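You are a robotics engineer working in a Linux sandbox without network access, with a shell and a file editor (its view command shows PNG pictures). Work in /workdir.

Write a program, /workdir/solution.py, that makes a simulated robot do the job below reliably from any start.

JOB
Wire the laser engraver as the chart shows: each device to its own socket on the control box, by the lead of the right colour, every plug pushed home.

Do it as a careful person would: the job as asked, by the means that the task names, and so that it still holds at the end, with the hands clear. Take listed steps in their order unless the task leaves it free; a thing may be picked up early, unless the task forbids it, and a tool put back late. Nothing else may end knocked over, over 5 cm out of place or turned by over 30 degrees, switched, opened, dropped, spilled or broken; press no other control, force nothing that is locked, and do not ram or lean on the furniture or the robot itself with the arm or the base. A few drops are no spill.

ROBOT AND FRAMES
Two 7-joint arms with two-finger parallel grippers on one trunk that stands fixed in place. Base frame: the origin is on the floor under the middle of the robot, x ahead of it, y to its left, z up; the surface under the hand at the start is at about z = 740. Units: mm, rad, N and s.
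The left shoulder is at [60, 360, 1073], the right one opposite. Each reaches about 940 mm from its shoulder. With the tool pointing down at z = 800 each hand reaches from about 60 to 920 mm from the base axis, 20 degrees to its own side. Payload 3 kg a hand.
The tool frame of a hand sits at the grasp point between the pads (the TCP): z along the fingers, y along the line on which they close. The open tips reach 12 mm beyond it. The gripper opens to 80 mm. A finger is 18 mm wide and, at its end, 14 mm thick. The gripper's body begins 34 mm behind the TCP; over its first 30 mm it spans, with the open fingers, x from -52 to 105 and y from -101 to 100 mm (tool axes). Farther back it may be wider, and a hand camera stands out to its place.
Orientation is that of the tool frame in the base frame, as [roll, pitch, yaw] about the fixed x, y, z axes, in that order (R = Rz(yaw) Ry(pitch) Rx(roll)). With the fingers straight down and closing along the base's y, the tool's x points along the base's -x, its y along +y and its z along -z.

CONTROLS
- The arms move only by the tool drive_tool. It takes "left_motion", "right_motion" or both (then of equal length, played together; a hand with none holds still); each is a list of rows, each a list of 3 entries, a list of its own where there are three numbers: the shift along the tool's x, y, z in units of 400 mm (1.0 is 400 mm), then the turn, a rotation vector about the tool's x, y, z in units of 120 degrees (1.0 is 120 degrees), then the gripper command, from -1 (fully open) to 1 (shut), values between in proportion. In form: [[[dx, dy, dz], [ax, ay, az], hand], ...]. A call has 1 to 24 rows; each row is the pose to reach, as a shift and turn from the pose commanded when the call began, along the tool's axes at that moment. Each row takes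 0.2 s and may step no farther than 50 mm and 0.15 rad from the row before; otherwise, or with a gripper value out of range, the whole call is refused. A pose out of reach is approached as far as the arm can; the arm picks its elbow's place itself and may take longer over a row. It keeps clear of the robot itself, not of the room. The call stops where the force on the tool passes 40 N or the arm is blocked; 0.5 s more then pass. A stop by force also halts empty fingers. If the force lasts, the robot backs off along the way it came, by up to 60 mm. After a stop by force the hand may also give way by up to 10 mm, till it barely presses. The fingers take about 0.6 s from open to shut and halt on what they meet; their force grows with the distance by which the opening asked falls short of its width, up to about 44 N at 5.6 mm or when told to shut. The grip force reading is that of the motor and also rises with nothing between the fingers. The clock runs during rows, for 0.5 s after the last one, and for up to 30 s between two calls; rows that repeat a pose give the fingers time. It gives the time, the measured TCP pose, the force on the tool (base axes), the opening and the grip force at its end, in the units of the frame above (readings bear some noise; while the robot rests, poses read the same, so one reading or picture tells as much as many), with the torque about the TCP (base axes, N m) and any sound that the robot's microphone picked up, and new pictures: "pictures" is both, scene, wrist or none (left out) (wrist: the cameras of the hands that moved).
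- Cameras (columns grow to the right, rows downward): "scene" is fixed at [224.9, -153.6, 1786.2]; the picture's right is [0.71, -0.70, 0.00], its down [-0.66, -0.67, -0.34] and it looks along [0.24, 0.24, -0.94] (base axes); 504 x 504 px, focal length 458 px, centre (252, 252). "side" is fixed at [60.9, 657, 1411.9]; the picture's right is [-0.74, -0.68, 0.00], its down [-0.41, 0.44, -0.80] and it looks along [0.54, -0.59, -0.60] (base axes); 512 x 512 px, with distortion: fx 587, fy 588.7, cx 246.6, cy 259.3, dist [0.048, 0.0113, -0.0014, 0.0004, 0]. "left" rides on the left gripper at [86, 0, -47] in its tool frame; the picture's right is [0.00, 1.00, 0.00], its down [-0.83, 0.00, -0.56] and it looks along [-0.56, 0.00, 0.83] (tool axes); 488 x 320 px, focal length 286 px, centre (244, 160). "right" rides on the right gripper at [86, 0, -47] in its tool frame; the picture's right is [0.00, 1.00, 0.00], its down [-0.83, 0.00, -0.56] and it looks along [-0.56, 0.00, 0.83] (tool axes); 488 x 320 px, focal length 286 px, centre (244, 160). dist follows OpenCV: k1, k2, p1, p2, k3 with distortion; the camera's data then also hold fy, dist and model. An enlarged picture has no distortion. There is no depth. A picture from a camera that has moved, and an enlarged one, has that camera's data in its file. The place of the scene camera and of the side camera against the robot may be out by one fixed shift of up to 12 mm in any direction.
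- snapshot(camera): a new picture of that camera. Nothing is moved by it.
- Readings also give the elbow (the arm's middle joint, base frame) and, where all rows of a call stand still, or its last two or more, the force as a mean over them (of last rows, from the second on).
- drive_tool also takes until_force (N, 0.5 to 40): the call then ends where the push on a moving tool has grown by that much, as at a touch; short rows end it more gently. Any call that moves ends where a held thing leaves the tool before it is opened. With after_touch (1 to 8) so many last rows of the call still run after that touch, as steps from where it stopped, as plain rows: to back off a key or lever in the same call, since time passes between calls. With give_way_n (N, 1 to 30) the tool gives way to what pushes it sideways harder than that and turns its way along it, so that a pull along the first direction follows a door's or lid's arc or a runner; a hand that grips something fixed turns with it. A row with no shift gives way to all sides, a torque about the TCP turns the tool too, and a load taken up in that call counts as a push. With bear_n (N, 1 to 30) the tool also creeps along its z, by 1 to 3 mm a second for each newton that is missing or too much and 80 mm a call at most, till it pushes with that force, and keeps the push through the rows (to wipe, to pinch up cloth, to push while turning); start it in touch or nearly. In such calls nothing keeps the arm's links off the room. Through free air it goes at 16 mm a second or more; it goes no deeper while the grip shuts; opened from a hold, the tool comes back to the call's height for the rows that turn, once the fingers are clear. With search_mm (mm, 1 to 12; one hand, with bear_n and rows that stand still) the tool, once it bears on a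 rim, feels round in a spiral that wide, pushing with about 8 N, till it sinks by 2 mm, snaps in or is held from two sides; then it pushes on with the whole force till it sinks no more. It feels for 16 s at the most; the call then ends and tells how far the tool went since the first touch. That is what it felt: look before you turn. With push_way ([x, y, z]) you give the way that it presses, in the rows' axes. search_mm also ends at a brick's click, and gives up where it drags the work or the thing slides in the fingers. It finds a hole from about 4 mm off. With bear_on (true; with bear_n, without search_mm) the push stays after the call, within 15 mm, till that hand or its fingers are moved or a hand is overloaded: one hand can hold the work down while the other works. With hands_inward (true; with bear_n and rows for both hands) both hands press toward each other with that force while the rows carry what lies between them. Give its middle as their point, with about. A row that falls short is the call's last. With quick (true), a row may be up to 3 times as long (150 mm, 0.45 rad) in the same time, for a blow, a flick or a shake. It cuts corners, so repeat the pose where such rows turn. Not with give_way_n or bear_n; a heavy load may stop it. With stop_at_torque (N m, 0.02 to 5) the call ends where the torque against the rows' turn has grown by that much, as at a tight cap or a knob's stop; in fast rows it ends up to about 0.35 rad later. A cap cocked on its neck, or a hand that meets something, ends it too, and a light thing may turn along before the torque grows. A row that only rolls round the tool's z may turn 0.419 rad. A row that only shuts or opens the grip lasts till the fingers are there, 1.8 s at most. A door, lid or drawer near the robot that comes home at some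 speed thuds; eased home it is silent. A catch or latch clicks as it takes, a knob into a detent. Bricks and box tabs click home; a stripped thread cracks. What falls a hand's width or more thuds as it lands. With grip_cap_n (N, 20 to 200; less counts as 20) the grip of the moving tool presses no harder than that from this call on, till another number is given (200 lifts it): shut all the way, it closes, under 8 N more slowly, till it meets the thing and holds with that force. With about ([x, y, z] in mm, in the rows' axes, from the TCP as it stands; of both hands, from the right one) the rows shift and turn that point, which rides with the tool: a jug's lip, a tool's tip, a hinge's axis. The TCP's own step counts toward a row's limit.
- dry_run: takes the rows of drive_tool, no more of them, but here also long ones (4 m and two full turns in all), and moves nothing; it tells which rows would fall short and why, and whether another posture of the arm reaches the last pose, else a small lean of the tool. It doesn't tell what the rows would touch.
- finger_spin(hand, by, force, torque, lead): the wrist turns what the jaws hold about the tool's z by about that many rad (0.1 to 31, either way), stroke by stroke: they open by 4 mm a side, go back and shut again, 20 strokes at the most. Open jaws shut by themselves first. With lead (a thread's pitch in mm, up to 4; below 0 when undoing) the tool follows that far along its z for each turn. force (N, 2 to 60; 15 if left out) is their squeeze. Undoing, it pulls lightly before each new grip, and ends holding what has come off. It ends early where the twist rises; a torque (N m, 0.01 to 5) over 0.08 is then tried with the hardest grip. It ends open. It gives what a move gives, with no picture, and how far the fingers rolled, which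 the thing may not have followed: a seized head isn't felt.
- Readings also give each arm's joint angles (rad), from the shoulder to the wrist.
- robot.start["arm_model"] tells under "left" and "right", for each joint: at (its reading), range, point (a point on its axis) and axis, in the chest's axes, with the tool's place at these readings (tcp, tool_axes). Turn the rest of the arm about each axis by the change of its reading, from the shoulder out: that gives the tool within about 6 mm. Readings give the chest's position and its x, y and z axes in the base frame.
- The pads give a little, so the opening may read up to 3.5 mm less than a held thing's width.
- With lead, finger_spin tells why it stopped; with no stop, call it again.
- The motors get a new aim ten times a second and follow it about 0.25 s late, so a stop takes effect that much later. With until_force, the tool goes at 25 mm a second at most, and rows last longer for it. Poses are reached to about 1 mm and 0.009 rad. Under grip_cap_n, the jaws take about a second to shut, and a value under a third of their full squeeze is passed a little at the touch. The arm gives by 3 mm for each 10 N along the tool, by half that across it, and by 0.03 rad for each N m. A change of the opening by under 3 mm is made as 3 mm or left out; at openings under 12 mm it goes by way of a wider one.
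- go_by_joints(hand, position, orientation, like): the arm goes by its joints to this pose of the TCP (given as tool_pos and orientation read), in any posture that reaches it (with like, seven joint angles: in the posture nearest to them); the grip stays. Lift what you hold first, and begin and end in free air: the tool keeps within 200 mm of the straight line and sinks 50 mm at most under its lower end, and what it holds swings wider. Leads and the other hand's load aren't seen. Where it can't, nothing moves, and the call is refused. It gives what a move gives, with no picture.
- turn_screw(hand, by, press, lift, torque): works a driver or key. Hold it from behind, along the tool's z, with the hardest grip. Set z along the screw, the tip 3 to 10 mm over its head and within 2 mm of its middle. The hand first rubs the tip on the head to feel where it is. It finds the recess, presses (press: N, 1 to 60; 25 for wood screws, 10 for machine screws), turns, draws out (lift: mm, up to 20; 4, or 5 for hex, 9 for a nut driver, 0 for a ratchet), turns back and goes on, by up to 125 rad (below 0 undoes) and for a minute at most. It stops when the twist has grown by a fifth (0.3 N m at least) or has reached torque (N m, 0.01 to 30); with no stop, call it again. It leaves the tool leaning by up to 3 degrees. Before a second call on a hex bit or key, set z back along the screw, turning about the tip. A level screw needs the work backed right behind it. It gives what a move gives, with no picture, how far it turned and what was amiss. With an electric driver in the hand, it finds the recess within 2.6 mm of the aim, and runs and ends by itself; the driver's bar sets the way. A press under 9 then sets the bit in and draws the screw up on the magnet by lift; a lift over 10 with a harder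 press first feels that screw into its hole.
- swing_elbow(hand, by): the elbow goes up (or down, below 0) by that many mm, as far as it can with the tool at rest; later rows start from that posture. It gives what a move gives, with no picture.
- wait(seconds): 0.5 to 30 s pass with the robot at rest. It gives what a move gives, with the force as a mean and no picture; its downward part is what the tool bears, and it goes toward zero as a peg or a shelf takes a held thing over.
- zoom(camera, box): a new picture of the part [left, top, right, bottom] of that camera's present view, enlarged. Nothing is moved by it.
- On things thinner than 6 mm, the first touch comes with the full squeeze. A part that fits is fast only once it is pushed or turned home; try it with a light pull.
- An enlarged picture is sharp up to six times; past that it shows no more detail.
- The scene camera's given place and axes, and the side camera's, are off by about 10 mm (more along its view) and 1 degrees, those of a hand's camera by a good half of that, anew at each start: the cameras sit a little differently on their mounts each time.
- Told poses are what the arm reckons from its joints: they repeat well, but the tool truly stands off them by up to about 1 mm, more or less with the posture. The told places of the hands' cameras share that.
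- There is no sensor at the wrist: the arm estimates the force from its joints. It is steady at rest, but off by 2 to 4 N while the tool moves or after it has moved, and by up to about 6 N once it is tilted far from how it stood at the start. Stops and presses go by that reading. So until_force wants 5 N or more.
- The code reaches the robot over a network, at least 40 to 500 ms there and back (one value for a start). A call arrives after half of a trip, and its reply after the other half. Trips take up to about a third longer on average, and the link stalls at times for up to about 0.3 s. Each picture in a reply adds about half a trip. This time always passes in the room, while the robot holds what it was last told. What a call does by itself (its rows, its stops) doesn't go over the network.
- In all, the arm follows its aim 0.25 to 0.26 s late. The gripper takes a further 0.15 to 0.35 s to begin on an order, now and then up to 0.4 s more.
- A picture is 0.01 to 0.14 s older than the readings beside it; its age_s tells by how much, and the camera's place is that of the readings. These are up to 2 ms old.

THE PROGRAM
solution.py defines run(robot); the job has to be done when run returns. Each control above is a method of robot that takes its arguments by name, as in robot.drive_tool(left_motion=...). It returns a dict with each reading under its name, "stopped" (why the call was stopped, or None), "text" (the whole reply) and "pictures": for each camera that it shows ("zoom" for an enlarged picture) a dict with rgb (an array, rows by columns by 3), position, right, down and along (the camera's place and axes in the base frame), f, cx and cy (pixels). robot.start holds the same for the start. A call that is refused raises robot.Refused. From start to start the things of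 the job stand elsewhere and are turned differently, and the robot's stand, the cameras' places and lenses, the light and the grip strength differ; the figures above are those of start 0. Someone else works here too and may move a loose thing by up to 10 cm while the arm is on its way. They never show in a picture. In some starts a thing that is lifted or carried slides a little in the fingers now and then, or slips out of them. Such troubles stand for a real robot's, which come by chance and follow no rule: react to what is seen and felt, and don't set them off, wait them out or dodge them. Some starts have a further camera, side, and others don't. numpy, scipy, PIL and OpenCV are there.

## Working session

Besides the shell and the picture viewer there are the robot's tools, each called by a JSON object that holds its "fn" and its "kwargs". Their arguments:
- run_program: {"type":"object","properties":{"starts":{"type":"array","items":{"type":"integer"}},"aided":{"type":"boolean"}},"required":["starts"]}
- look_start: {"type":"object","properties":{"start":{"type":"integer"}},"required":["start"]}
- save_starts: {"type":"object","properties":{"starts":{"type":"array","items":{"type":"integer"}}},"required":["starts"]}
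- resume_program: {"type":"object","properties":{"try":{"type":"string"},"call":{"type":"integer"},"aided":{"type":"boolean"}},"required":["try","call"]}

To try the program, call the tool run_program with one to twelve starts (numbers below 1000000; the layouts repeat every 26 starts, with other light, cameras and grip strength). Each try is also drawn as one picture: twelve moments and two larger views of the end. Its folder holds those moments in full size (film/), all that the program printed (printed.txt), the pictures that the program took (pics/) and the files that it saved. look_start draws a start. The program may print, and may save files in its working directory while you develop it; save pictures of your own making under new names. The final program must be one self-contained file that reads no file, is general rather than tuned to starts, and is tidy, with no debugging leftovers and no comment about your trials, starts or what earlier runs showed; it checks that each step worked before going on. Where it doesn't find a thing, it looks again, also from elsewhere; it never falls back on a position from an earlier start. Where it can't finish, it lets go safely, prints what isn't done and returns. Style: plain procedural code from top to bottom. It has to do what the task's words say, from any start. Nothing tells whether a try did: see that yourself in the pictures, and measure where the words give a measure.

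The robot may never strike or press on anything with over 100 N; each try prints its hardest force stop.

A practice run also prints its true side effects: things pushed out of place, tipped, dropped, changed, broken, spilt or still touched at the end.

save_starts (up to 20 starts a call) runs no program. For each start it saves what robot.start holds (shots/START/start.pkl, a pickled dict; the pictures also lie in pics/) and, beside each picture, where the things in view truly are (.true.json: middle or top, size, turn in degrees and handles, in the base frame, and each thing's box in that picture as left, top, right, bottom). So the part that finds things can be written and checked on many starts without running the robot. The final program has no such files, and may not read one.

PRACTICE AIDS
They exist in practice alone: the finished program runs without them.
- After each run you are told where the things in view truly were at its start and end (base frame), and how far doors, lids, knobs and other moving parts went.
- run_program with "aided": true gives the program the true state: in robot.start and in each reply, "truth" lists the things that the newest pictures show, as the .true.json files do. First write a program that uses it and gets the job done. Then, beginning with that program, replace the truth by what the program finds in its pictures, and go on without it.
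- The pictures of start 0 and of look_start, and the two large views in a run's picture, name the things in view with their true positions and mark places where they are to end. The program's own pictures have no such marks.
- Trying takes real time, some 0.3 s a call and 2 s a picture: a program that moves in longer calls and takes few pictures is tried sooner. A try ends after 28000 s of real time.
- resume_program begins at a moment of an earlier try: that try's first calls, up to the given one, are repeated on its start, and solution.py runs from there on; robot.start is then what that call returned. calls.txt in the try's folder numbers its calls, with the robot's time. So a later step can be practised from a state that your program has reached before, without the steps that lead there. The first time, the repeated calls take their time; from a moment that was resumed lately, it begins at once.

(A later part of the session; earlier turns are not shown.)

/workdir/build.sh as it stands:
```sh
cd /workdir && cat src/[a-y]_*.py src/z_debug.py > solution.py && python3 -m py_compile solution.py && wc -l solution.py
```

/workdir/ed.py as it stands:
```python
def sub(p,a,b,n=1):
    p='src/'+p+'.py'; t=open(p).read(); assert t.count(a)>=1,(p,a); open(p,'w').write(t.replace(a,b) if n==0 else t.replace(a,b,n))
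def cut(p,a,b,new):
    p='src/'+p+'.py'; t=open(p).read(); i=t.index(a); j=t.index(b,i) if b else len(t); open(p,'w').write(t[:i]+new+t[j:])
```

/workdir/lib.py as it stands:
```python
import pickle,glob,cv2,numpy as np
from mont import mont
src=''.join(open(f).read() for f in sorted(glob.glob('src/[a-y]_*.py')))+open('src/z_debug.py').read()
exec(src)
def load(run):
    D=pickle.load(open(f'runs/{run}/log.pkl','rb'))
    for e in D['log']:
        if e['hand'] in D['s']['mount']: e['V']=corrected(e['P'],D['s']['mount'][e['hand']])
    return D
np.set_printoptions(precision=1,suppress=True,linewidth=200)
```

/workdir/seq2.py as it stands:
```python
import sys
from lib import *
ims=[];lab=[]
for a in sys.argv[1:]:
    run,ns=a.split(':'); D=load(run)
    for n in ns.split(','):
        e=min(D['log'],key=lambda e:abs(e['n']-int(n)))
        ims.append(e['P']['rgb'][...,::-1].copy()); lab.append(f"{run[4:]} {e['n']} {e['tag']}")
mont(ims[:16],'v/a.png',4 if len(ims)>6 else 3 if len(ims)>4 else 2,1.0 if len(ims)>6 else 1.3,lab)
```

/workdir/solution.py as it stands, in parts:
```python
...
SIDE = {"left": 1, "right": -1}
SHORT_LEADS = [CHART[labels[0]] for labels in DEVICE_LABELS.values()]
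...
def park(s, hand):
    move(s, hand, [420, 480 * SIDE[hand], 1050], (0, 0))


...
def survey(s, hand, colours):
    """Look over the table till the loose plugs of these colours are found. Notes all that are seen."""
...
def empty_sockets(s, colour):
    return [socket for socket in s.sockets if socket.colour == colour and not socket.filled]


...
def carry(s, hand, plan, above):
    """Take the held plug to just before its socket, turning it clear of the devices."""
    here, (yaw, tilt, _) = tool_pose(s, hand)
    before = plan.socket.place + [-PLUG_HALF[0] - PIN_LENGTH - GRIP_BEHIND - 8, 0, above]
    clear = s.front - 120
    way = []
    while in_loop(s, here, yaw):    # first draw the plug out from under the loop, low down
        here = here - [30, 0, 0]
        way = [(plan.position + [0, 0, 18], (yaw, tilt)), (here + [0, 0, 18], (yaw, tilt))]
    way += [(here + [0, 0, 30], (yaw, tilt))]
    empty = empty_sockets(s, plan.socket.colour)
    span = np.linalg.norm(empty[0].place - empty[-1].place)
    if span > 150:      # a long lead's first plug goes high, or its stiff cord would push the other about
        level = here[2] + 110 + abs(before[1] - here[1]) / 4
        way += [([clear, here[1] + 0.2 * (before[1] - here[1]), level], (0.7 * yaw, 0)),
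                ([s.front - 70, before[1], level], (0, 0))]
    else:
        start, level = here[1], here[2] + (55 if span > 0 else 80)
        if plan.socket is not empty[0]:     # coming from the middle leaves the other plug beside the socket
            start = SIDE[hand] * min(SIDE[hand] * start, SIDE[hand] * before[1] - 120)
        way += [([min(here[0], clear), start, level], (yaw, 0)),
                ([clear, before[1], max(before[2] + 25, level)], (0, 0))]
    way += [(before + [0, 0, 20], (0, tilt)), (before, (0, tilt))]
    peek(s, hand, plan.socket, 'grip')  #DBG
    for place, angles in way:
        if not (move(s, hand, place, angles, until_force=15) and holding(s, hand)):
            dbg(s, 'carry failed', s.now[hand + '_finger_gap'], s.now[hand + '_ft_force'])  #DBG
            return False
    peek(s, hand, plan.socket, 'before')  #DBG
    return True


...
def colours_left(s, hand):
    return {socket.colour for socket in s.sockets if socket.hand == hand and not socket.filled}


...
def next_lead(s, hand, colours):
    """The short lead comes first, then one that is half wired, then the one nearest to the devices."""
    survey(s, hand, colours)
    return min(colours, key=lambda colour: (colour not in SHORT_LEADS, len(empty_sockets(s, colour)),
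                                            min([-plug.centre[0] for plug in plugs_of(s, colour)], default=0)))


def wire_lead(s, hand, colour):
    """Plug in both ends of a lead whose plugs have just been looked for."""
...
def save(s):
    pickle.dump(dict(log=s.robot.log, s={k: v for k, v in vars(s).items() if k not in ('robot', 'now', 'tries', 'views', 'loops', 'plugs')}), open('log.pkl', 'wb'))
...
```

```bash
cd /workdir; python3 brief.py 043_start93 043_start90 043_start99 043_start101 043_start81 043_start96 043_start91 043_start89 | sed 's/ MISS#[0-9]*\[-[0-9]*,-[0-9][0-9],-*[0-9]\]//g; s/ back1[0-3]//' | grep -v 'survey#' | cut -c1-170
```

```text
== 043_start93
#64 blue(106,44,-100d,0.72) pinch put[-28,7]g27.4
#81 blue(132,52,-100d,0.71) grip g13.1/10.4 | AIR-box snap d6.4
#104 blue(54,46,-70d,0.73) pinch put[-66,-14]g27.4
#121 blue(89,26,-90d,0.76) pinch put[-30,0]g27.4
#138 blue(114,26,-100d,0.68) grip g13.0/10.8 | AIR-dev snap d7.3
#166 yellow(146,-164,90d,0.69) grip g13.0/10.2 | X-dev snap d6.1
#193 orange(89,-165,90d,0.61) pinch put[-31,0]g27.4
#210 orange(116,-164,90d,0.69) grip g13.0/10.9 | Y-box snap d6.9
#233 orange(39,-158,-10d,0.65) grip g13.0/10.7 | Y-dev snap d7.2
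== 043_start90

#64 blue(119,7,-80d,0.69) grip g13.2/11.4 | AIR-box None d5.4 [15.9 -1.1 2.2] push:snap
#88 blue(76,34,-80d,0.72) pinch put[-43,21]g27.5
#105 blue(101,34,-100d,0.71) pinch put[-25,28]g27.5
#122 blue(115,37,-110d,0.64) grip g13.2/10.9 | AIR-dev snap d7.0
#150 white(173,-134,80d,0.71) grip g13.2/11.2 | LASER-dev snap d7.0
#203 orange(64,-113,100d,0.71) pinch put[-55,-7]g27.5
#220 orange(115,-118,100d,0.69) grip g13.0/10.8 | Y-box None d3.0 [12.9 -0.7 1.3] push:snap
#244 orange(21,-124,10d,0.64) drag put[-99,56]g2.9
#261 orange(47,-112,40d,0.54) drag put[-72,49]g2.9
#278 orange(62,-79,70d,0.68) pinch no pinch 0.00
#291 orange(50,-71,60d,0.65) pinch put[-70,21]g27.3
#308 orange(104,-53,110d,0.68) pinch put[-30,-7]g27.5
#325 orange(125,-56,120d,0.71) grip g13.2/10.7 | Y-dev snap d7.8
== 043_start99
#64 blue(101,129,-120d,0.66) pinch put[-18,14]g27.5
#81 blue(117,143,-120d,0.65) grip g13.0/10.7 | AIR-box snap d5.7
#106 blue(21,114,-20d,0.62) drag put[-100,42]g2.9
#123 blue(136,189,40d,0.64) grip g13.0/10.3 | AIR-dev snap d7.6
#155 orange(63,-190,50d,0.74) grip askew21 g13.0/9.9 | Y-box None d2.8 [14.3 -0.9 -0.7] push:snap
#179 orange(70,-193,-40d,0.61) grip askew-7 g13.0/9.8 | Y-dev snap d6.7
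== 043_start101
#64 blue(85,32,-120d,0.70) pinch put[-34,35]g27.4
#81 blue(117,61,-130d,0.71) grip g12.9/9.9 | AIR-box snap d7.2 cord hover 163.96 117.60 80.67 376 cord descend 160.65 115.28 -89.03 450 STOP#108[1,0,4] UNTWIST True [-1.0
#122 white(162,-100,90d,0.84) grip g12.9/11.3 | LASER-dev snap d7.9
== 043_start81
#64 blue(107,47,-120d,0.71) pinch put[-26,7]g27.4
#81 blue(134,53,-120d,0.72) grip g13.3/11.3 | AIR-box snap d10.4
#104 blue(56,42,-70d,0.72) pinch put[-64,-21]g27.4
#121 blue(79,20,-80d,0.73) pinch put[-41,-7]g27.4
#138 blue(114,12,-90d,0.70) grip g13.3/11.2 | AIR-dev None d4.3 [16.3 1. 4.4] push:None | AIR-dev None d6.5 [24.7 0.3 4.] push:None put[-26,21]g13.3
#172 blue(120,75,-60d,0.57) grip g14.0/6.6F g13.7/14.0F g13.7/11.8F OFF[-49.6, 0.3, 9.4]t53 | AIR-dev None d1.2 [32.3 7.5 6.5] put[-20,-21]g13.7
#211 blue(135,79,-40d,0.58) grip g13.7/9.5 OFF[-20.6, 0.3, 6.4]t65 | AIR-dev None d6.8 [8. 0.9 8.3] push:None | AIR-dev None d5.5 [9.5 4.6 12.5] push:None put[-13,-28]g13
#257 blue(141,215,-90d,0.75) grip g13.3/10.4F OFF[-55.6, 1.3, 0.4]t90 | AIR-dev None d-0.1 [33. -8.4 5.6] put[-34,0]g13.3 cord hover 129.62 243.20 29.58 326 cord descend 
#296 blue(111,201,-100d,0.58) grip g13.3/10.9 | AIR-dev snap d8.3
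#324 white(109,-141,90d,0.84) grip g13.3/10.8 | LASER-dev snap d7.5
#347 white(150,-143,80d,0.71) pinch put[-61,14]g27.4
#368 orange(68,-143,110d,0.69) pinch put[-51,-14]g27.4
#385 orange(117,-156,110d,0.64) grip g13.3/10.7 | Y-box snap d9.9
#408 orange(25,-142,0d,0.64) drag put[-95,-14]g2.9
#425 orange(95,-193,-40d,0.65) grip g13.3/11.3 | Y-dev snap d9.0
== 043_start96

#64 blue(101,62,-60d,0.72) grip g13.2/9.7 | AIR-box snap d5.4 cord hover 153.08 154.46 72.94 298 cord descend 151.58 152.64 76.26 327 cord held 4.80 cord hover 144.95 143
#154 blue(91,174,20d,0.53) grip g13.2/6.4 g12.9/14.4 g13.2/10.1 | AIR-dev snap d6.7
#192 white(165,-136,100d,0.82) grip g13.2/10.9 | LASER-dev snap d7.7
#219 orange(120,-91,110d,0.67) grip g12.9/11.7 | Y-box snap d7.0
#242 red(61,-45,-70d,0.67) pinch back7 put[-59,35]g27.6 cord hover 159.13 -137.42 -75.20 254 cord descend 156.11 -134.46 -79.49 301 cord held 3.00 cord hover 124.75 -165.
== 043_start91
#64 blue(87,144,-120d,0.63) pinch put[-33,7]g27.4
#81 blue(118,149,-120d,0.66) grip g12.9/11.0 | AIR-box snap d7.7
#104 blue(30,144,0d,0.65) grip
#111 blue(30,145,0d,0.60) grip
#118 blue(29,145,0d,0.55) drag put[-90,21]g3.0
#135 blue(133,188,60d,0.62) grip g13.3/8.9 OFF[-33.2, -0.7, 0.8]t85 | AIR-dev None d3.1 [16.4 0.1 0.8] push:snap
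#178 white(133,-218,-90d,0.48) pinch
#203 white(115,-226,90d,0.47) pinch
#228 white(133,-218,-90d,0.48) pinch
#253 white(114,-225,90d,0.39) drag hover:none
#278 white(114,-226,90d,0.34) pinch
#303 white(108,-195,90d,0.88) grip g12.9/10.0 | LASER-dev snap d7.6
#340 orange(119,-120,80d,0.68) grip g12.9/11.1 | Y-box snap d6.5
#363 orange(45,-114,20d,0.52) drag put[-74,42]g3.0
#380 orange(42,-156,-10d,0.63) grip g12.9/11.4 | Y-dev snap d6.3
== 043_start89

#64 blue(80,156,-60d,0.69) grip askew-14 g12.8/9.5 | AIR-box snap d7.9
#87 blue(43,171,10d,0.67) grip g12.8/10.8 | AIR-dev snap d6.2
#119 orange(65,-195,50d,0.71) grip askew21 g12.8/11.2 | Y-dev snap d6.7
#142 orange(41,-126,20d,0.64) grip g12.8/10.7 | Y-box snap d6.3
```

```bash
cd /workdir && python3 seq2.py 043_start93:102,136,191,231 043_start90:86,242,259,306 043_start101:102,156 043_start81:102,136,170,406 043_start96:85,240
```

```text
(no output)
```

View /workdir/v/a.png

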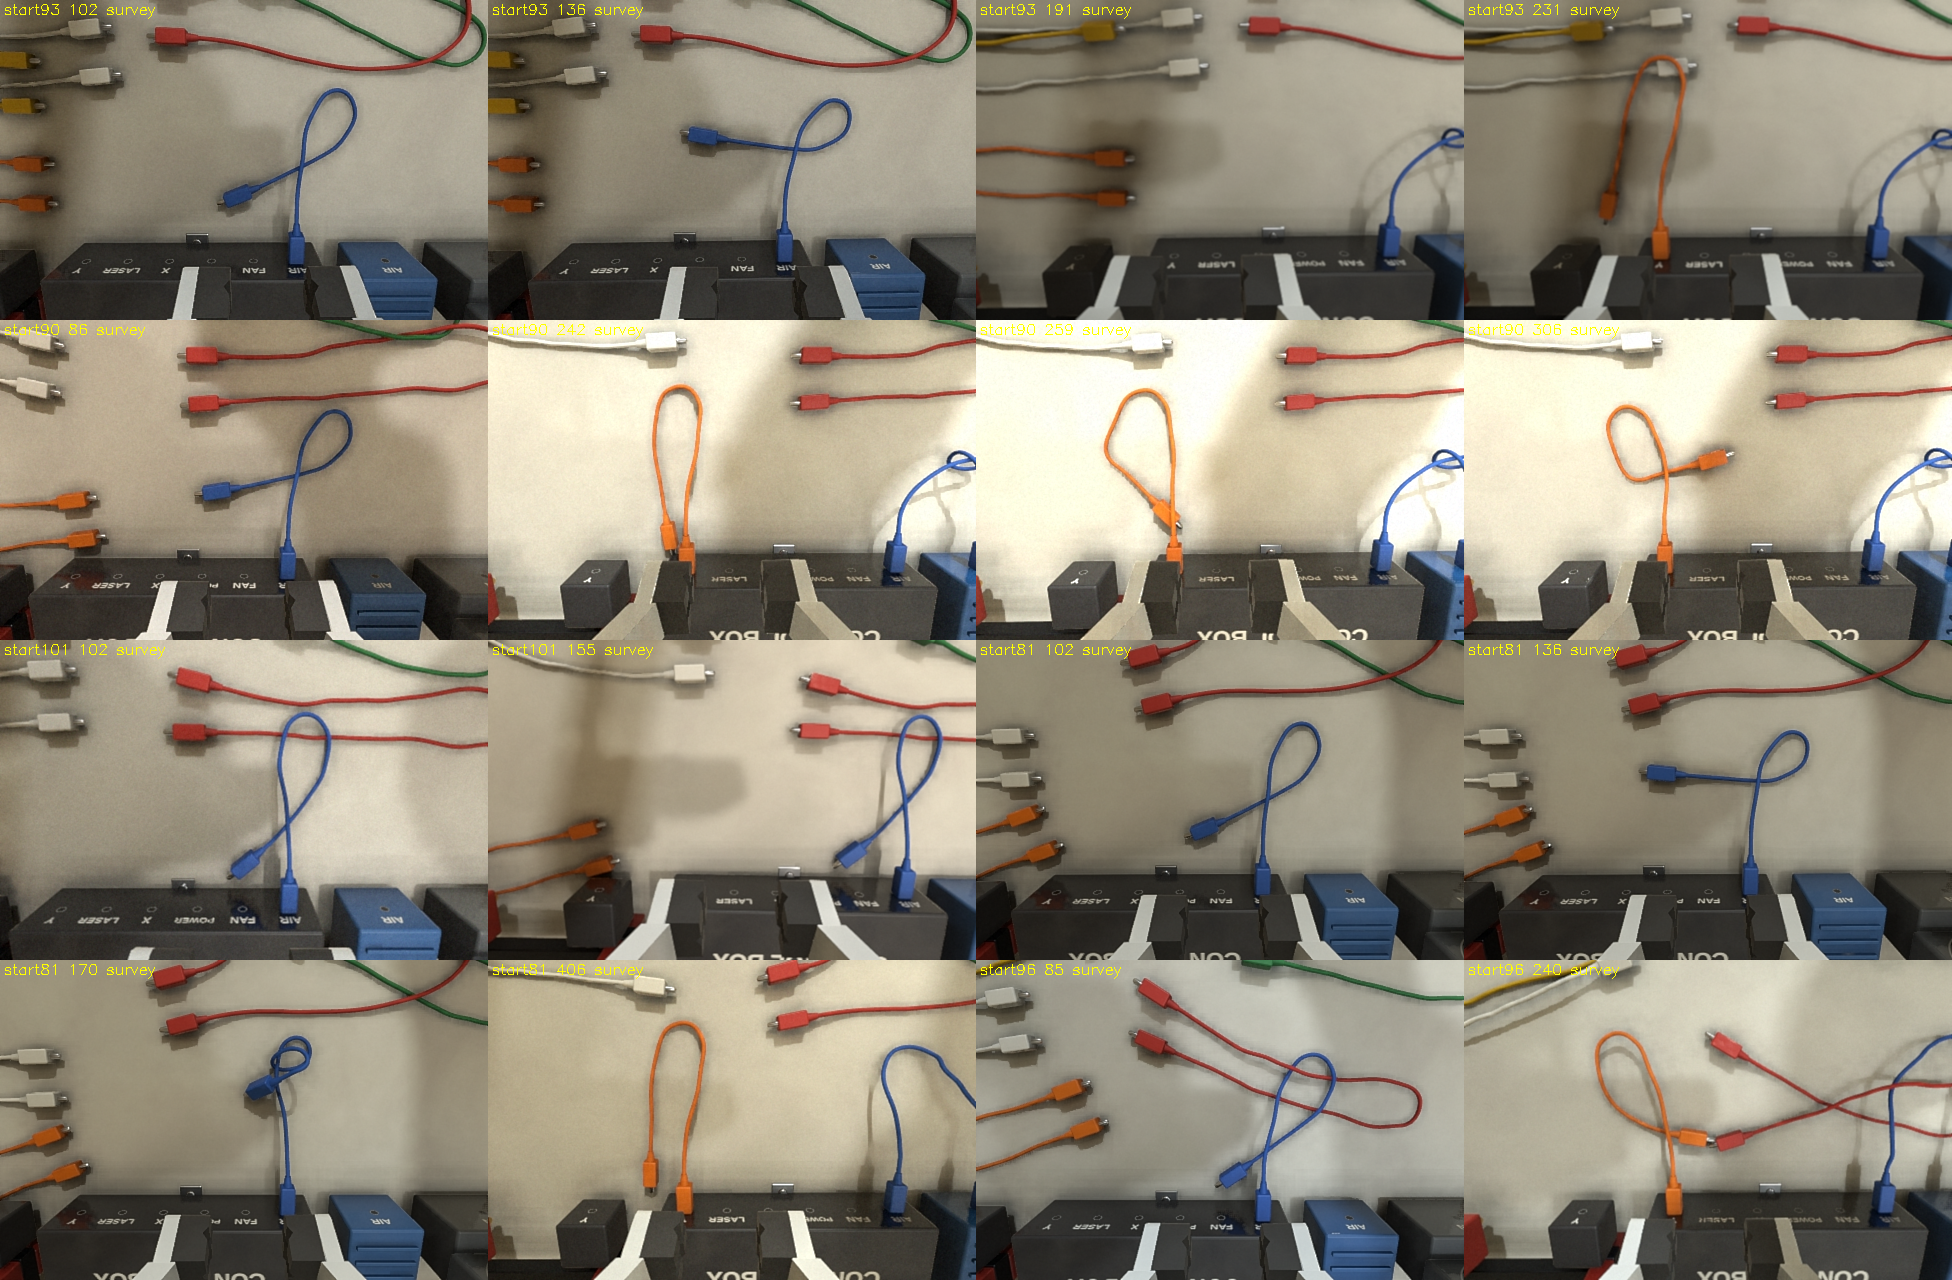

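```bash
cd /workdir && python3 - <<'E'
from ed import *
cut('g_hands',"    way += [(here + [0, 0, 30], (yaw, tilt))]\n","    way += [(before + [0, 0, 20]",'''    empty = empty_sockets(s, plan.socket.colour)
    first, level = len(empty) == 2, here[2] + 80
    if first and plan.socket.colour in SHORT_LEADS:
        # The other plug follows this one sideways, and has to be left on the side of its own socket.
        toward = np.sign(sum(socket.place[1] - before[1] for socket in empty))
        start, level = toward * max(toward * here[1], toward * before[1] + 90), here[2] + 55
        way += [(here + [0, 0, 15], (yaw, tilt)), ([min(here[0], clear), start, here[2] + 15], (yaw, tilt)),
                ([min(here[0], clear), start, level], (yaw, 0)), ([clear, before[1], level], (0, 0))]
    elif first:     # a long lead's first plug goes high, or its stiff cord would push the other about
        level += 30 + abs(before[1] - here[1]) / 4
        way += [(here + [0, 0, 30], (yaw, tilt)),
                ([clear, here[1] + 0.2 * (before[1] - here[1]), level], (0.7 * yaw, 0)),
                ([s.front - 70, before[1], level], (0, 0))]
    else:
        way += [(here + [0, 0, 30], (yaw, tilt)), ([min(here[0], clear), here[1], level], (yaw, 0)),
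                ([clear, before[1], max(before[2] + 25, level)], (0, 0))]
''')
E
cat > short_only.py <<'E'
def wire_all(s):
    for hand in SIDE:
        wire_lead(s, hand, next_lead(s, hand, colours_left(s, hand)))
        survey(s, hand, colours_left(s, hand))
        save(s)
        park(s, hand)
E
sh build.sh; cat short_only.py >> solution.py; python3 -c "import ast;ast.parse(open('/workdir/solution.py').read())"
```

```text
1055 solution.py
```

{"fn": "run_program", "kwargs": {"starts": [93,90,101,96,78,97], "aided": true}}

```text
start 93: the program ran to its end; ended at 445 s after 208 calls; force stops 0; side effects: none; picture: runs/044_start93/film.png
truly, at the start (base frame, mm): blue lead middle [643.0, 94.0, 743.0]; blue plug middle [651.0, -3.0, 747.0], turned -110.0 degrees; blue plug middle [609.0, 2.0, 747.0], turned -102.0 degrees; green lead middle [487.0, 147.0, 743.0]; green plug middle [459.0, 22.0, 747.0], turned -165.0 degrees; green plug middle [420.0, 38.0, 747.0], turned 172.0 degrees; red lead middle [485.0, 100.0, 746.0]; red plug middle [507.0, -54.0, 747.0], turned -98.0 degrees; red plug middle [465.0, -52.0, 747.0], turned -82.0 degrees; yellow lead middle [540.0, -374.0, 742.0]; yellow plug middle [568.0, -204.0, 747.0], turned -162.0 degrees; yellow plug middle [526.0, -202.0, 747.0], turned -163.0 degrees; white lead middle [531.0, -260.0, 743.0]; white plug middle [542.0, -127.0, 747.0], turned 180.0 degrees; white plug middle [500.0, -132.0, 747.0], turned -168.0 degrees; orange lead middle [641.0, -300.0, 743.0]
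truly, at the end (base frame, mm): blue lead middle [608.0, 100.0, 761.0]; blue plug middle [701.0, 145.0, 781.0], turned 7.0 degrees; blue plug middle [701.0, 60.0, 780.0], turned 67.0 degrees; green lead middle [487.0, 147.0, 743.0]; green plug middle [459.0, 22.0, 747.0], turned -135.0 degrees; green plug middle [420.0, 38.0, 747.0], turned 180.0 degrees; red lead middle [485.0, 100.0, 746.0]; red plug middle [507.0, -54.0, 747.0], turned -100.0 degrees; red plug middle [465.0, -52.0, 747.0], turned -83.0 degrees; yellow lead middle [539.0, -374.0, 742.0]; yellow plug middle [568.0, -204.0, 747.0], turned 166.0 degrees; yellow plug middle [526.0, -202.0, 747.0], turned -136.0 degrees; white lead middle [531.0, -260.0, 743.0]; white plug middle [542.0, -127.0, 747.0], turned 179.0 degrees; white plug middle [500.0, -132.0, 747.0], turned -169.0 degrees; orange lead middle [607.0, -183.0, 766.0]
Not done: no plug in FAN on the control box, FAN on the device, POWER on the control box, POWER on the device, LASER on the control box, LASER on the device, X on the control box, X on the device

start 90: the program ran to its end; ended at 362 s after 205 calls; force stops 0; side effects: none; picture: runs/044_start90/film.png
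truly, at the start (base frame, mm): blue lead middle [600.0, 265.0, 743.0]; blue plug middle [639.0, 174.0, 747.0], turned -79.0 degrees; blue plug middle [597.0, 167.0, 747.0], turned -100.0 degrees; green lead middle [463.0, 323.0, 743.0]; green plug middle [465.0, 196.0, 747.0], turned -164.0 degrees; green plug middle [424.0, 200.0, 747.0], turned 158.0 degrees; red lead middle [521.0, 340.0, 743.0]; red plug middle [554.0, 182.0, 747.0], turned 5.0 degrees; red plug middle [512.0, 182.0, 747.0], turned -18.0 degrees; yellow lead middle [344.0, -9.0, 666.0]; yellow plug middle [441.0, 76.0, 748.0], turned -137.0 degrees; yellow plug middle [416.0, 104.0, 748.0], turned -126.0 degrees; white lead middle [493.0, -99.0, 742.0]; white plug middle [541.0, 25.0, 747.0], turned -135.0 degrees; white plug middle [500.0, 34.0, 747.0], turned -110.0 degrees; orange lead middle [682.0, -45.0, 743.0]
truly, at the end (base frame, mm): blue lead middle [607.0, 301.0, 764.0]; blue plug middle [701.0, 345.0, 780.0], turned 32.0 degrees; blue plug middle [700.0, 260.0, 780.0], turned 28.0 degrees; green lead middle [463.0, 323.0, 743.0]; green plug middle [465.0, 196.0, 747.0], turned -159.0 degrees; green plug middle [424.0, 200.0, 747.0], turned 155.0 degrees; red lead middle [521.0, 340.0, 743.0]; red plug middle [554.0, 182.0, 747.0], turned 7.0 degrees; red plug middle [512.0, 182.0, 747.0], turned -14.0 degrees; yellow lead middle [344.0, -9.0, 666.0]; yellow plug middle [441.0, 76.0, 748.0], turned -137.0 degrees; yellow plug middle [416.0, 104.0, 748.0], turned -126.0 degrees; white lead middle [493.0, -99.0, 742.0]; white plug middle [541.0, 25.0, 747.0], turned 164.0 degrees; white plug middle [500.0, 34.0, 747.0], turned -110.0 degrees; orange lead middle [607.0, 17.0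, 768.0]
Not done: no plug in FAN on the control box, FAN on the device, POWER on the control box, POWER on the device, LASER on the control box, LASER on the device, X on the control box, X on the device

start 101: the program ran to its end; ended at 460 s after 238 calls; force stops 0; side effects: none; picture: runs/044_start101/film.png
truly, at the start (base frame, mm): blue lead middle [581.0, 123.0, 743.0]; blue plug middle [567.0, 24.0, 747.0], turned 78.0 degrees; blue plug middle [529.0, 42.0, 747.0], turned -148.0 degrees; green lead middle [378.0, 232.0, 743.0]; green plug middle [374.0, 113.0, 747.0], turned -85.0 degrees; green plug middle [325.0, 108.0, 747.0], turned 106.0 degrees; red lead middle [450.0, 187.0, 742.0]; red plug middle [463.0, 29.0, 747.0], turned 93.0 degrees; red plug middle [420.0, 31.0, 747.0], turned -88.0 degrees; yellow lead middle [348.0, -258.0, 742.0]; yellow plug middle [372.0, -87.0, 747.0], turned -129.0 degrees; yellow plug middle [330.0, -86.0, 747.0], turned -122.0 degrees; white lead middle [437.0, -223.0, 742.0]; white plug middle [453.0, -91.0, 747.0], turned -121.0 degrees; white plug middle [412.0, -92.0, 747.0], turned -96.0 degrees; orange lead middle [611.0, -292.0, 743.0]
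truly, at the end (base frame, mm): blue lead middle [510.0, 139.0, 754.0]; blue plug middle [581.0, 110.0, 748.0], turned -53.0 degrees; blue plug middle [601.0, 110.0, 780.0], turned -98.0 degrees; green lead middle [378.0, 232.0, 743.0]; green plug middle [374.0, 113.0, 747.0], turned -100.0 degrees; green plug middle [325.0, 108.0, 747.0], turned 114.0 degrees; red lead middle [448.0, 185.0, 742.0]; red plug middle [462.0, 24.0, 747.0], turned 50.0 degrees; red plug middle [419.0, 28.0, 747.0], turned -102.0 degrees; yellow lead middle [348.0, -258.0, 742.0]; yellow plug middle [372.0, -87.0, 747.0], turned -129.0 degrees; yellow plug middle [330.0, -86.0, 747.0], turned -122.0 degrees; white lead middle [438.0, -223.0, 742.0]; white plug middle [453.0, -91.0, 747.0], turned 85.0 degrees; white plug middle [413.0, -92.0, 747.0], turned -131.0 degrees; orange lead middle [508.0, -134.0, 764.0]
Not done: no plug in AIR on the device, FAN on the control box, FAN on the device, POWER on the control box, POWER on the device, LASER on the control box, LASER on the device, X on the control box, X on the device

start 96: the program ran to its end; ended at 424 s after 175 calls; force stops 0; side effects: none; picture: runs/044_start96/film.png
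truly, at the start (base frame, mm): blue lead middle [639.0, 267.0, 745.0]; blue plug middle [702.0, 192.0, 747.0], turned -62.0 degrees; blue plug middle [665.0, 171.0, 747.0], turned -62.0 degrees; green lead middle [523.0, 331.0, 743.0]; green plug middle [523.0, 203.0, 747.0], turned -136.0 degrees; green plug middle [482.0, 210.0, 747.0], turned -136.0 degrees; red lead middle [640.0, 258.0, 743.0]; red plug middle [598.0, 103.0, 747.0], turned 67.0 degrees; red plug middle [559.0, 120.0, 747.0], turned -98.0 degrees; yellow lead middle [524.0, -115.0, 742.0]; yellow plug middle [503.0, 57.0, 747.0], turned 155.0 degrees; yellow plug middle [462.0, 46.0, 747.0], turned -95.0 degrees; white lead middle [599.0, -159.0, 742.0]; white plug middle [599.0, -26.0, 747.0], turned -94.0 degrees; white plug middle [558.0, -33.0, 747.0], turned 45.0 degrees; orange lead middle [695.0, -65.0, 743.0]
truly, at the end (base frame, mm): blue lead middle [658.0, 247.0, 761.0]; blue plug middle [751.0, 295.0, 781.0], turned -3.0 degrees; blue plug middle [751.0, 210.0, 780.0], turned 57.0 degrees; green lead middle [523.0, 331.0, 743.0]; green plug middle [523.0, 203.0, 747.0], turned -152.0 degrees; green plug middle [482.0, 210.0, 747.0], turned -136.0 degrees; red lead middle [621.0, 261.0, 743.0]; red plug middle [598.0, 105.0, 747.0], turned 98.0 degrees; red plug middle [556.0, 112.0, 747.0], turned -90.0 degrees; yellow lead middle [524.0, -115.0, 742.0]; yellow plug middle [503.0, 57.0, 747.0], turned 155.0 degrees; yellow plug middle [462.0, 46.0, 747.0], turned -95.0 degrees; white lead middle [599.0, -159.0, 742.0]; white plug middle [601.0, -27.0, 747.0], turned 46.0 degrees; white plug middle [558.0, -33.0, 747.0], turned 116.0 degrees; orange lead middle [657.0, -33.0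, 767.0]
Not done: no plug in FAN on the control box, FAN on the device, POWER on the control box, POWER on the device, LASER on the control box, LASER on the device, X on the control box, X on the device

start 78: the program ran to its end; ended at 358 s after 177 calls; force stops 0; side effects: none; picture: runs/044_start78/film.png
truly, at the start (base frame, mm): blue lead middle [513.0, 109.0, 743.0]; blue plug middle [552.0, 19.0, 747.0], turned -91.0 degrees; blue plug middle [511.0, 11.0, 747.0], turned -83.0 degrees; green lead middle [304.0, 216.0, 742.0]; green plug middle [352.0, 97.0, 747.0], turned -147.0 degrees; green plug middle [310.0, 88.0, 747.0], turned -166.0 degrees; red lead middle [380.0, 190.0, 742.0]; red plug middle [427.0, 36.0, 747.0], turned -93.0 degrees; red plug middle [386.0, 29.0, 747.0], turned -133.0 degrees; yellow lead middle [388.0, -283.0, 742.0]; yellow plug middle [367.0, -111.0, 747.0], turned -115.0 degrees; yellow plug middle [326.0, -121.0, 747.0], turned -107.0 degrees; white lead middle [440.0, -218.0, 742.0]; white plug middle [448.0, -85.0, 747.0], turned -118.0 degrees; white plug middle [406.0, -89.0, 747.0], turned -92.0 degrees; orange lead middle [528.0, -277.0, 743.0]
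truly, at the end (base frame, mm): blue lead middle [508.0, 151.0, 762.0]; blue plug middle [601.0, 195.0, 780.0], turned 4.0 degrees; blue plug middle [601.0, 110.0, 780.0], turned 77.0 degrees; green lead middle [304.0, 216.0, 742.0]; green plug middle [352.0, 97.0, 747.0], turned -147.0 degrees; green plug middle [310.0, 88.0, 747.0], turned -166.0 degrees; red lead middle [380.0, 190.0, 742.0]; red plug middle [427.0, 36.0, 747.0], turned -94.0 degrees; red plug middle [386.0, 29.0, 747.0], turned -133.0 degrees; yellow lead middle [388.0, -283.0, 742.0]; yellow plug middle [367.0, -111.0, 747.0], turned -131.0 degrees; yellow plug middle [326.0, -121.0, 747.0], turned -107.0 degrees; white lead middle [440.0, -218.0, 742.0]; white plug middle [448.0, -85.0, 747.0], turned 105.0 degrees; white plug middle [407.0, -89.0, 747.0], turned -30.0 degrees; orange lead middle [508.0, -134.0, 764.0]
Not done: no plug in FAN on the control box, FAN on the device, POWER on the control box, POWER on the device, LASER on the control box, LASER on the device, X on the control box, X on the device

start 97: the program ran to its end; ended at 336 s after 161 calls; force stops 0; side effects: none; picture: runs/044_start97/film.png
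truly, at the start (base frame, mm): blue lead middle [552.0, 191.0, 743.0]; blue plug middle [573.0, 95.0, 747.0], turned -102.0 degrees; blue plug middle [531.0, 95.0, 747.0], turned -94.0 degrees; green lead middle [368.0, 365.0, 743.0]; green plug middle [407.0, 243.0, 747.0], turned -118.0 degrees; green plug middle [365.0, 237.0, 747.0], turned -118.0 degrees; red lead middle [549.0, 368.0, 742.0]; red plug middle [489.0, 219.0, 747.0], turned -132.0 degrees; red plug middle [453.0, 239.0, 747.0], turned -170.0 degrees; yellow lead middle [294.0, -70.0, 668.0]; yellow plug middle [395.0, 12.0, 748.0], turned -139.0 degrees; yellow plug middle [372.0, 42.0, 748.0], turned -128.0 degrees; white lead middle [460.0, -75.0, 742.0]; white plug middle [497.0, 53.0, 747.0], turned -130.0 degrees; white plug middle [455.0, 58.0, 747.0], turned -105.0 degrees; orange lead middle [555.0, -133.0, 743.0]
truly, at the end (base frame, mm): blue lead middle [557.0, 253.0, 766.0]; blue plug middle [650.0, 295.0, 781.0], turned -3.0 degrees; blue plug middle [650.0, 210.0, 780.0], turned 13.0 degrees; green lead middle [368.0, 365.0, 743.0]; green plug middle [407.0, 243.0, 747.0], turned -59.0 degrees; green plug middle [365.0, 237.0, 747.0], turned -118.0 degrees; red lead middle [549.0, 368.0, 742.0]; red plug middle [490.0, 219.0, 747.0], turned 12.0 degrees; red plug middle [453.0, 239.0, 747.0], turned 166.0 degrees; yellow lead middle [294.0, -70.0, 668.0]; yellow plug middle [395.0, 12.0, 748.0], turned -139.0 degrees; yellow plug middle [372.0, 42.0, 748.0], turned -128.0 degrees; white lead middle [460.0, -75.0, 742.0]; white plug middle [497.0, 53.0, 747.0], turned 86.0 degrees; white plug middle [455.0, 58.0, 747.0], turned -105.0 degrees; orange lead middle [558.0, -33.0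, 761.0]
Not done: no plug in FAN on the control box, FAN on the device, POWER on the control box, POWER on the device, LASER on the control box, LASER on the device, X on the control box, X on the device
```

```bash
cd /workdir; cat > b1.sh <<'E'
#!/bin/sh
python3 brief.py "$@" | sed 's/ MISS#[0-9]*\[-[0-9]*,-[0-9][0-9],-*[0-9]\]//g; s/ back1[0-3]//' | grep -v 'survey#' | cut -c1-170
E
sh b1.sh $(cd runs; ls -d 044_*)
```

```text
== 044_start101
#60 blue(87,32,-120d,0.72) pinch put[-33,28]g27.4
#77 blue(119,58,-130d,0.68) grip g12.9/9.8 | AIR-box snap d7.4
#103 blue(23,115,-30d,0.63) drag put[-98,-56]g3.2
#120 blue(35,100,-50d,0.64) drag STOP#124[1,1,5]
#130 blue(35,100,-50d,0.56) drag
#137 blue(35,100,-50d,0.52) drag
#173 orange(51,-216,110d,0.64) pinch put[-70,-14]g27.4
#190 orange(115,-228,110d,0.60) grip g12.9/10.2 | Y-box snap d7.4
#214 orange(56,-185,-30d,0.67) grip askew-7 g12.9/10.3 | Y-dev snap d7.9
== 044_start78
#60 blue(105,1,-80d,0.69) grip g13.2/11.0 | AIR-box snap d8.2
#84 blue(40,162,20d,0.64) grip g13.2/10.6 | AIR-dev snap d6.1
#112 orange(61,-192,60d,0.71) pinch put[-59,21]g27.3
#129 orange(116,-173,70d,0.69) grip g13.2/10.8 | Y-box snap d7.8
#153 orange(60,-188,-30d,0.62) grip g13.2/11.0 | Y-dev snap d7.3
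== 044_start90

#60 blue(119,7,-80d,0.69) grip g13.2/11.5 | AIR-box snap d7.8
#84 blue(41,164,20d,0.61) grip g13.0/10.5 | AIR-dev snap d6.4
#126 orange(65,-112,100d,0.71) pinch put[-55,-7]g27.5
#143 orange(114,-118,100d,0.68) grip g13.0/10.9 | Y-box snap d7.1
#167 orange(39,-160,-20d,0.59) grip askew-7 g13.2/10.3 | Y-dev snap d7.7
== 044_start93
#60 blue(105,45,-100d,0.73) pinch put[-29,7]g27.4
#77 blue(130,51,-100d,0.70) grip g13.0/10.8 | AIR-box snap d6.4
#101 blue(30,151,10d,0.65) grip g13.0/11.3 | AIR-dev snap d7.0
#129 orange(89,-163,90d,0.65) pinch put[-31,42]g27.4
#146 orange(114,-122,80d,0.64) grip g13.0/10.7 | Y-box snap d6.6
#170 orange(72,-216,-20d,0.66) grip g13.0/9.6 | Y-dev snap d7.1
== 044_start96

#60 blue(101,62,-60d,0.72) grip g13.2/10.0 | AIR-box snap d5.8
#84 blue(24,158,0d,0.63) grip g12.9/11.0 | AIR-dev snap d7.5
#112 orange(120,-91,110d,0.67) grip g12.9/10.7 | Y-box snap d6.9
#136 orange(35,-150,-10d,0.57) grip g12.9/11.1 | Y-dev None d2.9 [13.2 0. -0.6] push:snap MISS#173[-15,0,0]
== 044_start97
#60 blue(132,-15,-90d,0.79) grip g13.2/11.1 | AIR-box snap d6.6
#84 blue(38,156,0d,0.66) grip g13.2/10.3 | AIR-dev None d4.1 [15.9 2.3 2.1] push:snap
#113 orange(98,-147,70d,0.70) grip askew7 g12.8/10.8 | Y-box snap d6.9
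#137 orange(47,-177,-30d,0.61) grip askew-7 g13.2/10.8 | Y-dev snap d6.3
```

```bash
cd /workdir && grep "survey right" runs/043_start91/debug.txt | head -7 | cut -c1-250; grep "survey right" runs/042_start91/debug.txt | head -2 | cut -c1-250; python3 seq2.py 043_start91:162,166,180,287 044_start101:101,118
```

```text
[364 #178] survey right 9 white(109,-196,90d,0.89) orange(78,-130,80d,0.71) yellow(285,-205,100d,0.68) orange(118,-121,80d,0.67) yellow(244,-194,100d,0.65) white(133,-218,-90d,0.48)
[413 #203] survey right 9 white(108,-196,90d,0.90) orange(78,-130,80d,0.71) orange(118,-120,80d,0.69) yellow(285,-205,100d,0.67) yellow(244,-193,100d,0.66) white(115,-226,90d,0.47)
[457 #228] survey right 9 white(108,-196,90d,0.89) orange(77,-130,80d,0.70) orange(118,-121,80d,0.70) yellow(285,-205,100d,0.67) yellow(244,-194,100d,0.65) white(133,-218,-90d,0.48)
[500 #253] survey right 9 white(109,-196,90d,0.90) orange(118,-120,80d,0.70) orange(78,-129,80d,0.68) yellow(244,-194,100d,0.67) yellow(285,-204,100d,0.66) white(114,-225,90d,0.39)
[550 #278] survey right 9 white(109,-196,90d,0.88) orange(78,-130,80d,0.72) orange(119,-120,80d,0.69) yellow(285,-204,100d,0.67) yellow(244,-194,100d,0.66) white(114,-226,90d,0.34)
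[596 #303] survey right 9 white(108,-195,90d,0.88) orange(77,-129,80d,0.71) orange(118,-120,80d,0.70) yellow(285,-204,100d,0.67) yellow(243,-195,100d,0.66)
[684 #340] survey right 9 orange(80,-129,80d,0.73) yellow(244,-193,100d,0.68) orange(119,-120,80d,0.68) yellow(285,-205,100d,0.67)
[665 #270] survey right 9 white(109,-196,90d,0.88) orange(78,-130,80d,0.72) orange(119,-120,80d,0.70) yellow(285,-204,100d,0.67) yellow(243,-194,100d,0.66) white(115,-225,90d,0.48)
[712 #291] survey right 4 white(179,-210,110d,0.85) orange(78,-130,80d,0.72) orange(118,-120,80d,0.70) yellow(244,-194,100d,0.67) yellow(285,-204,100d,0.67) white(168,-239,100d,0.51)
```

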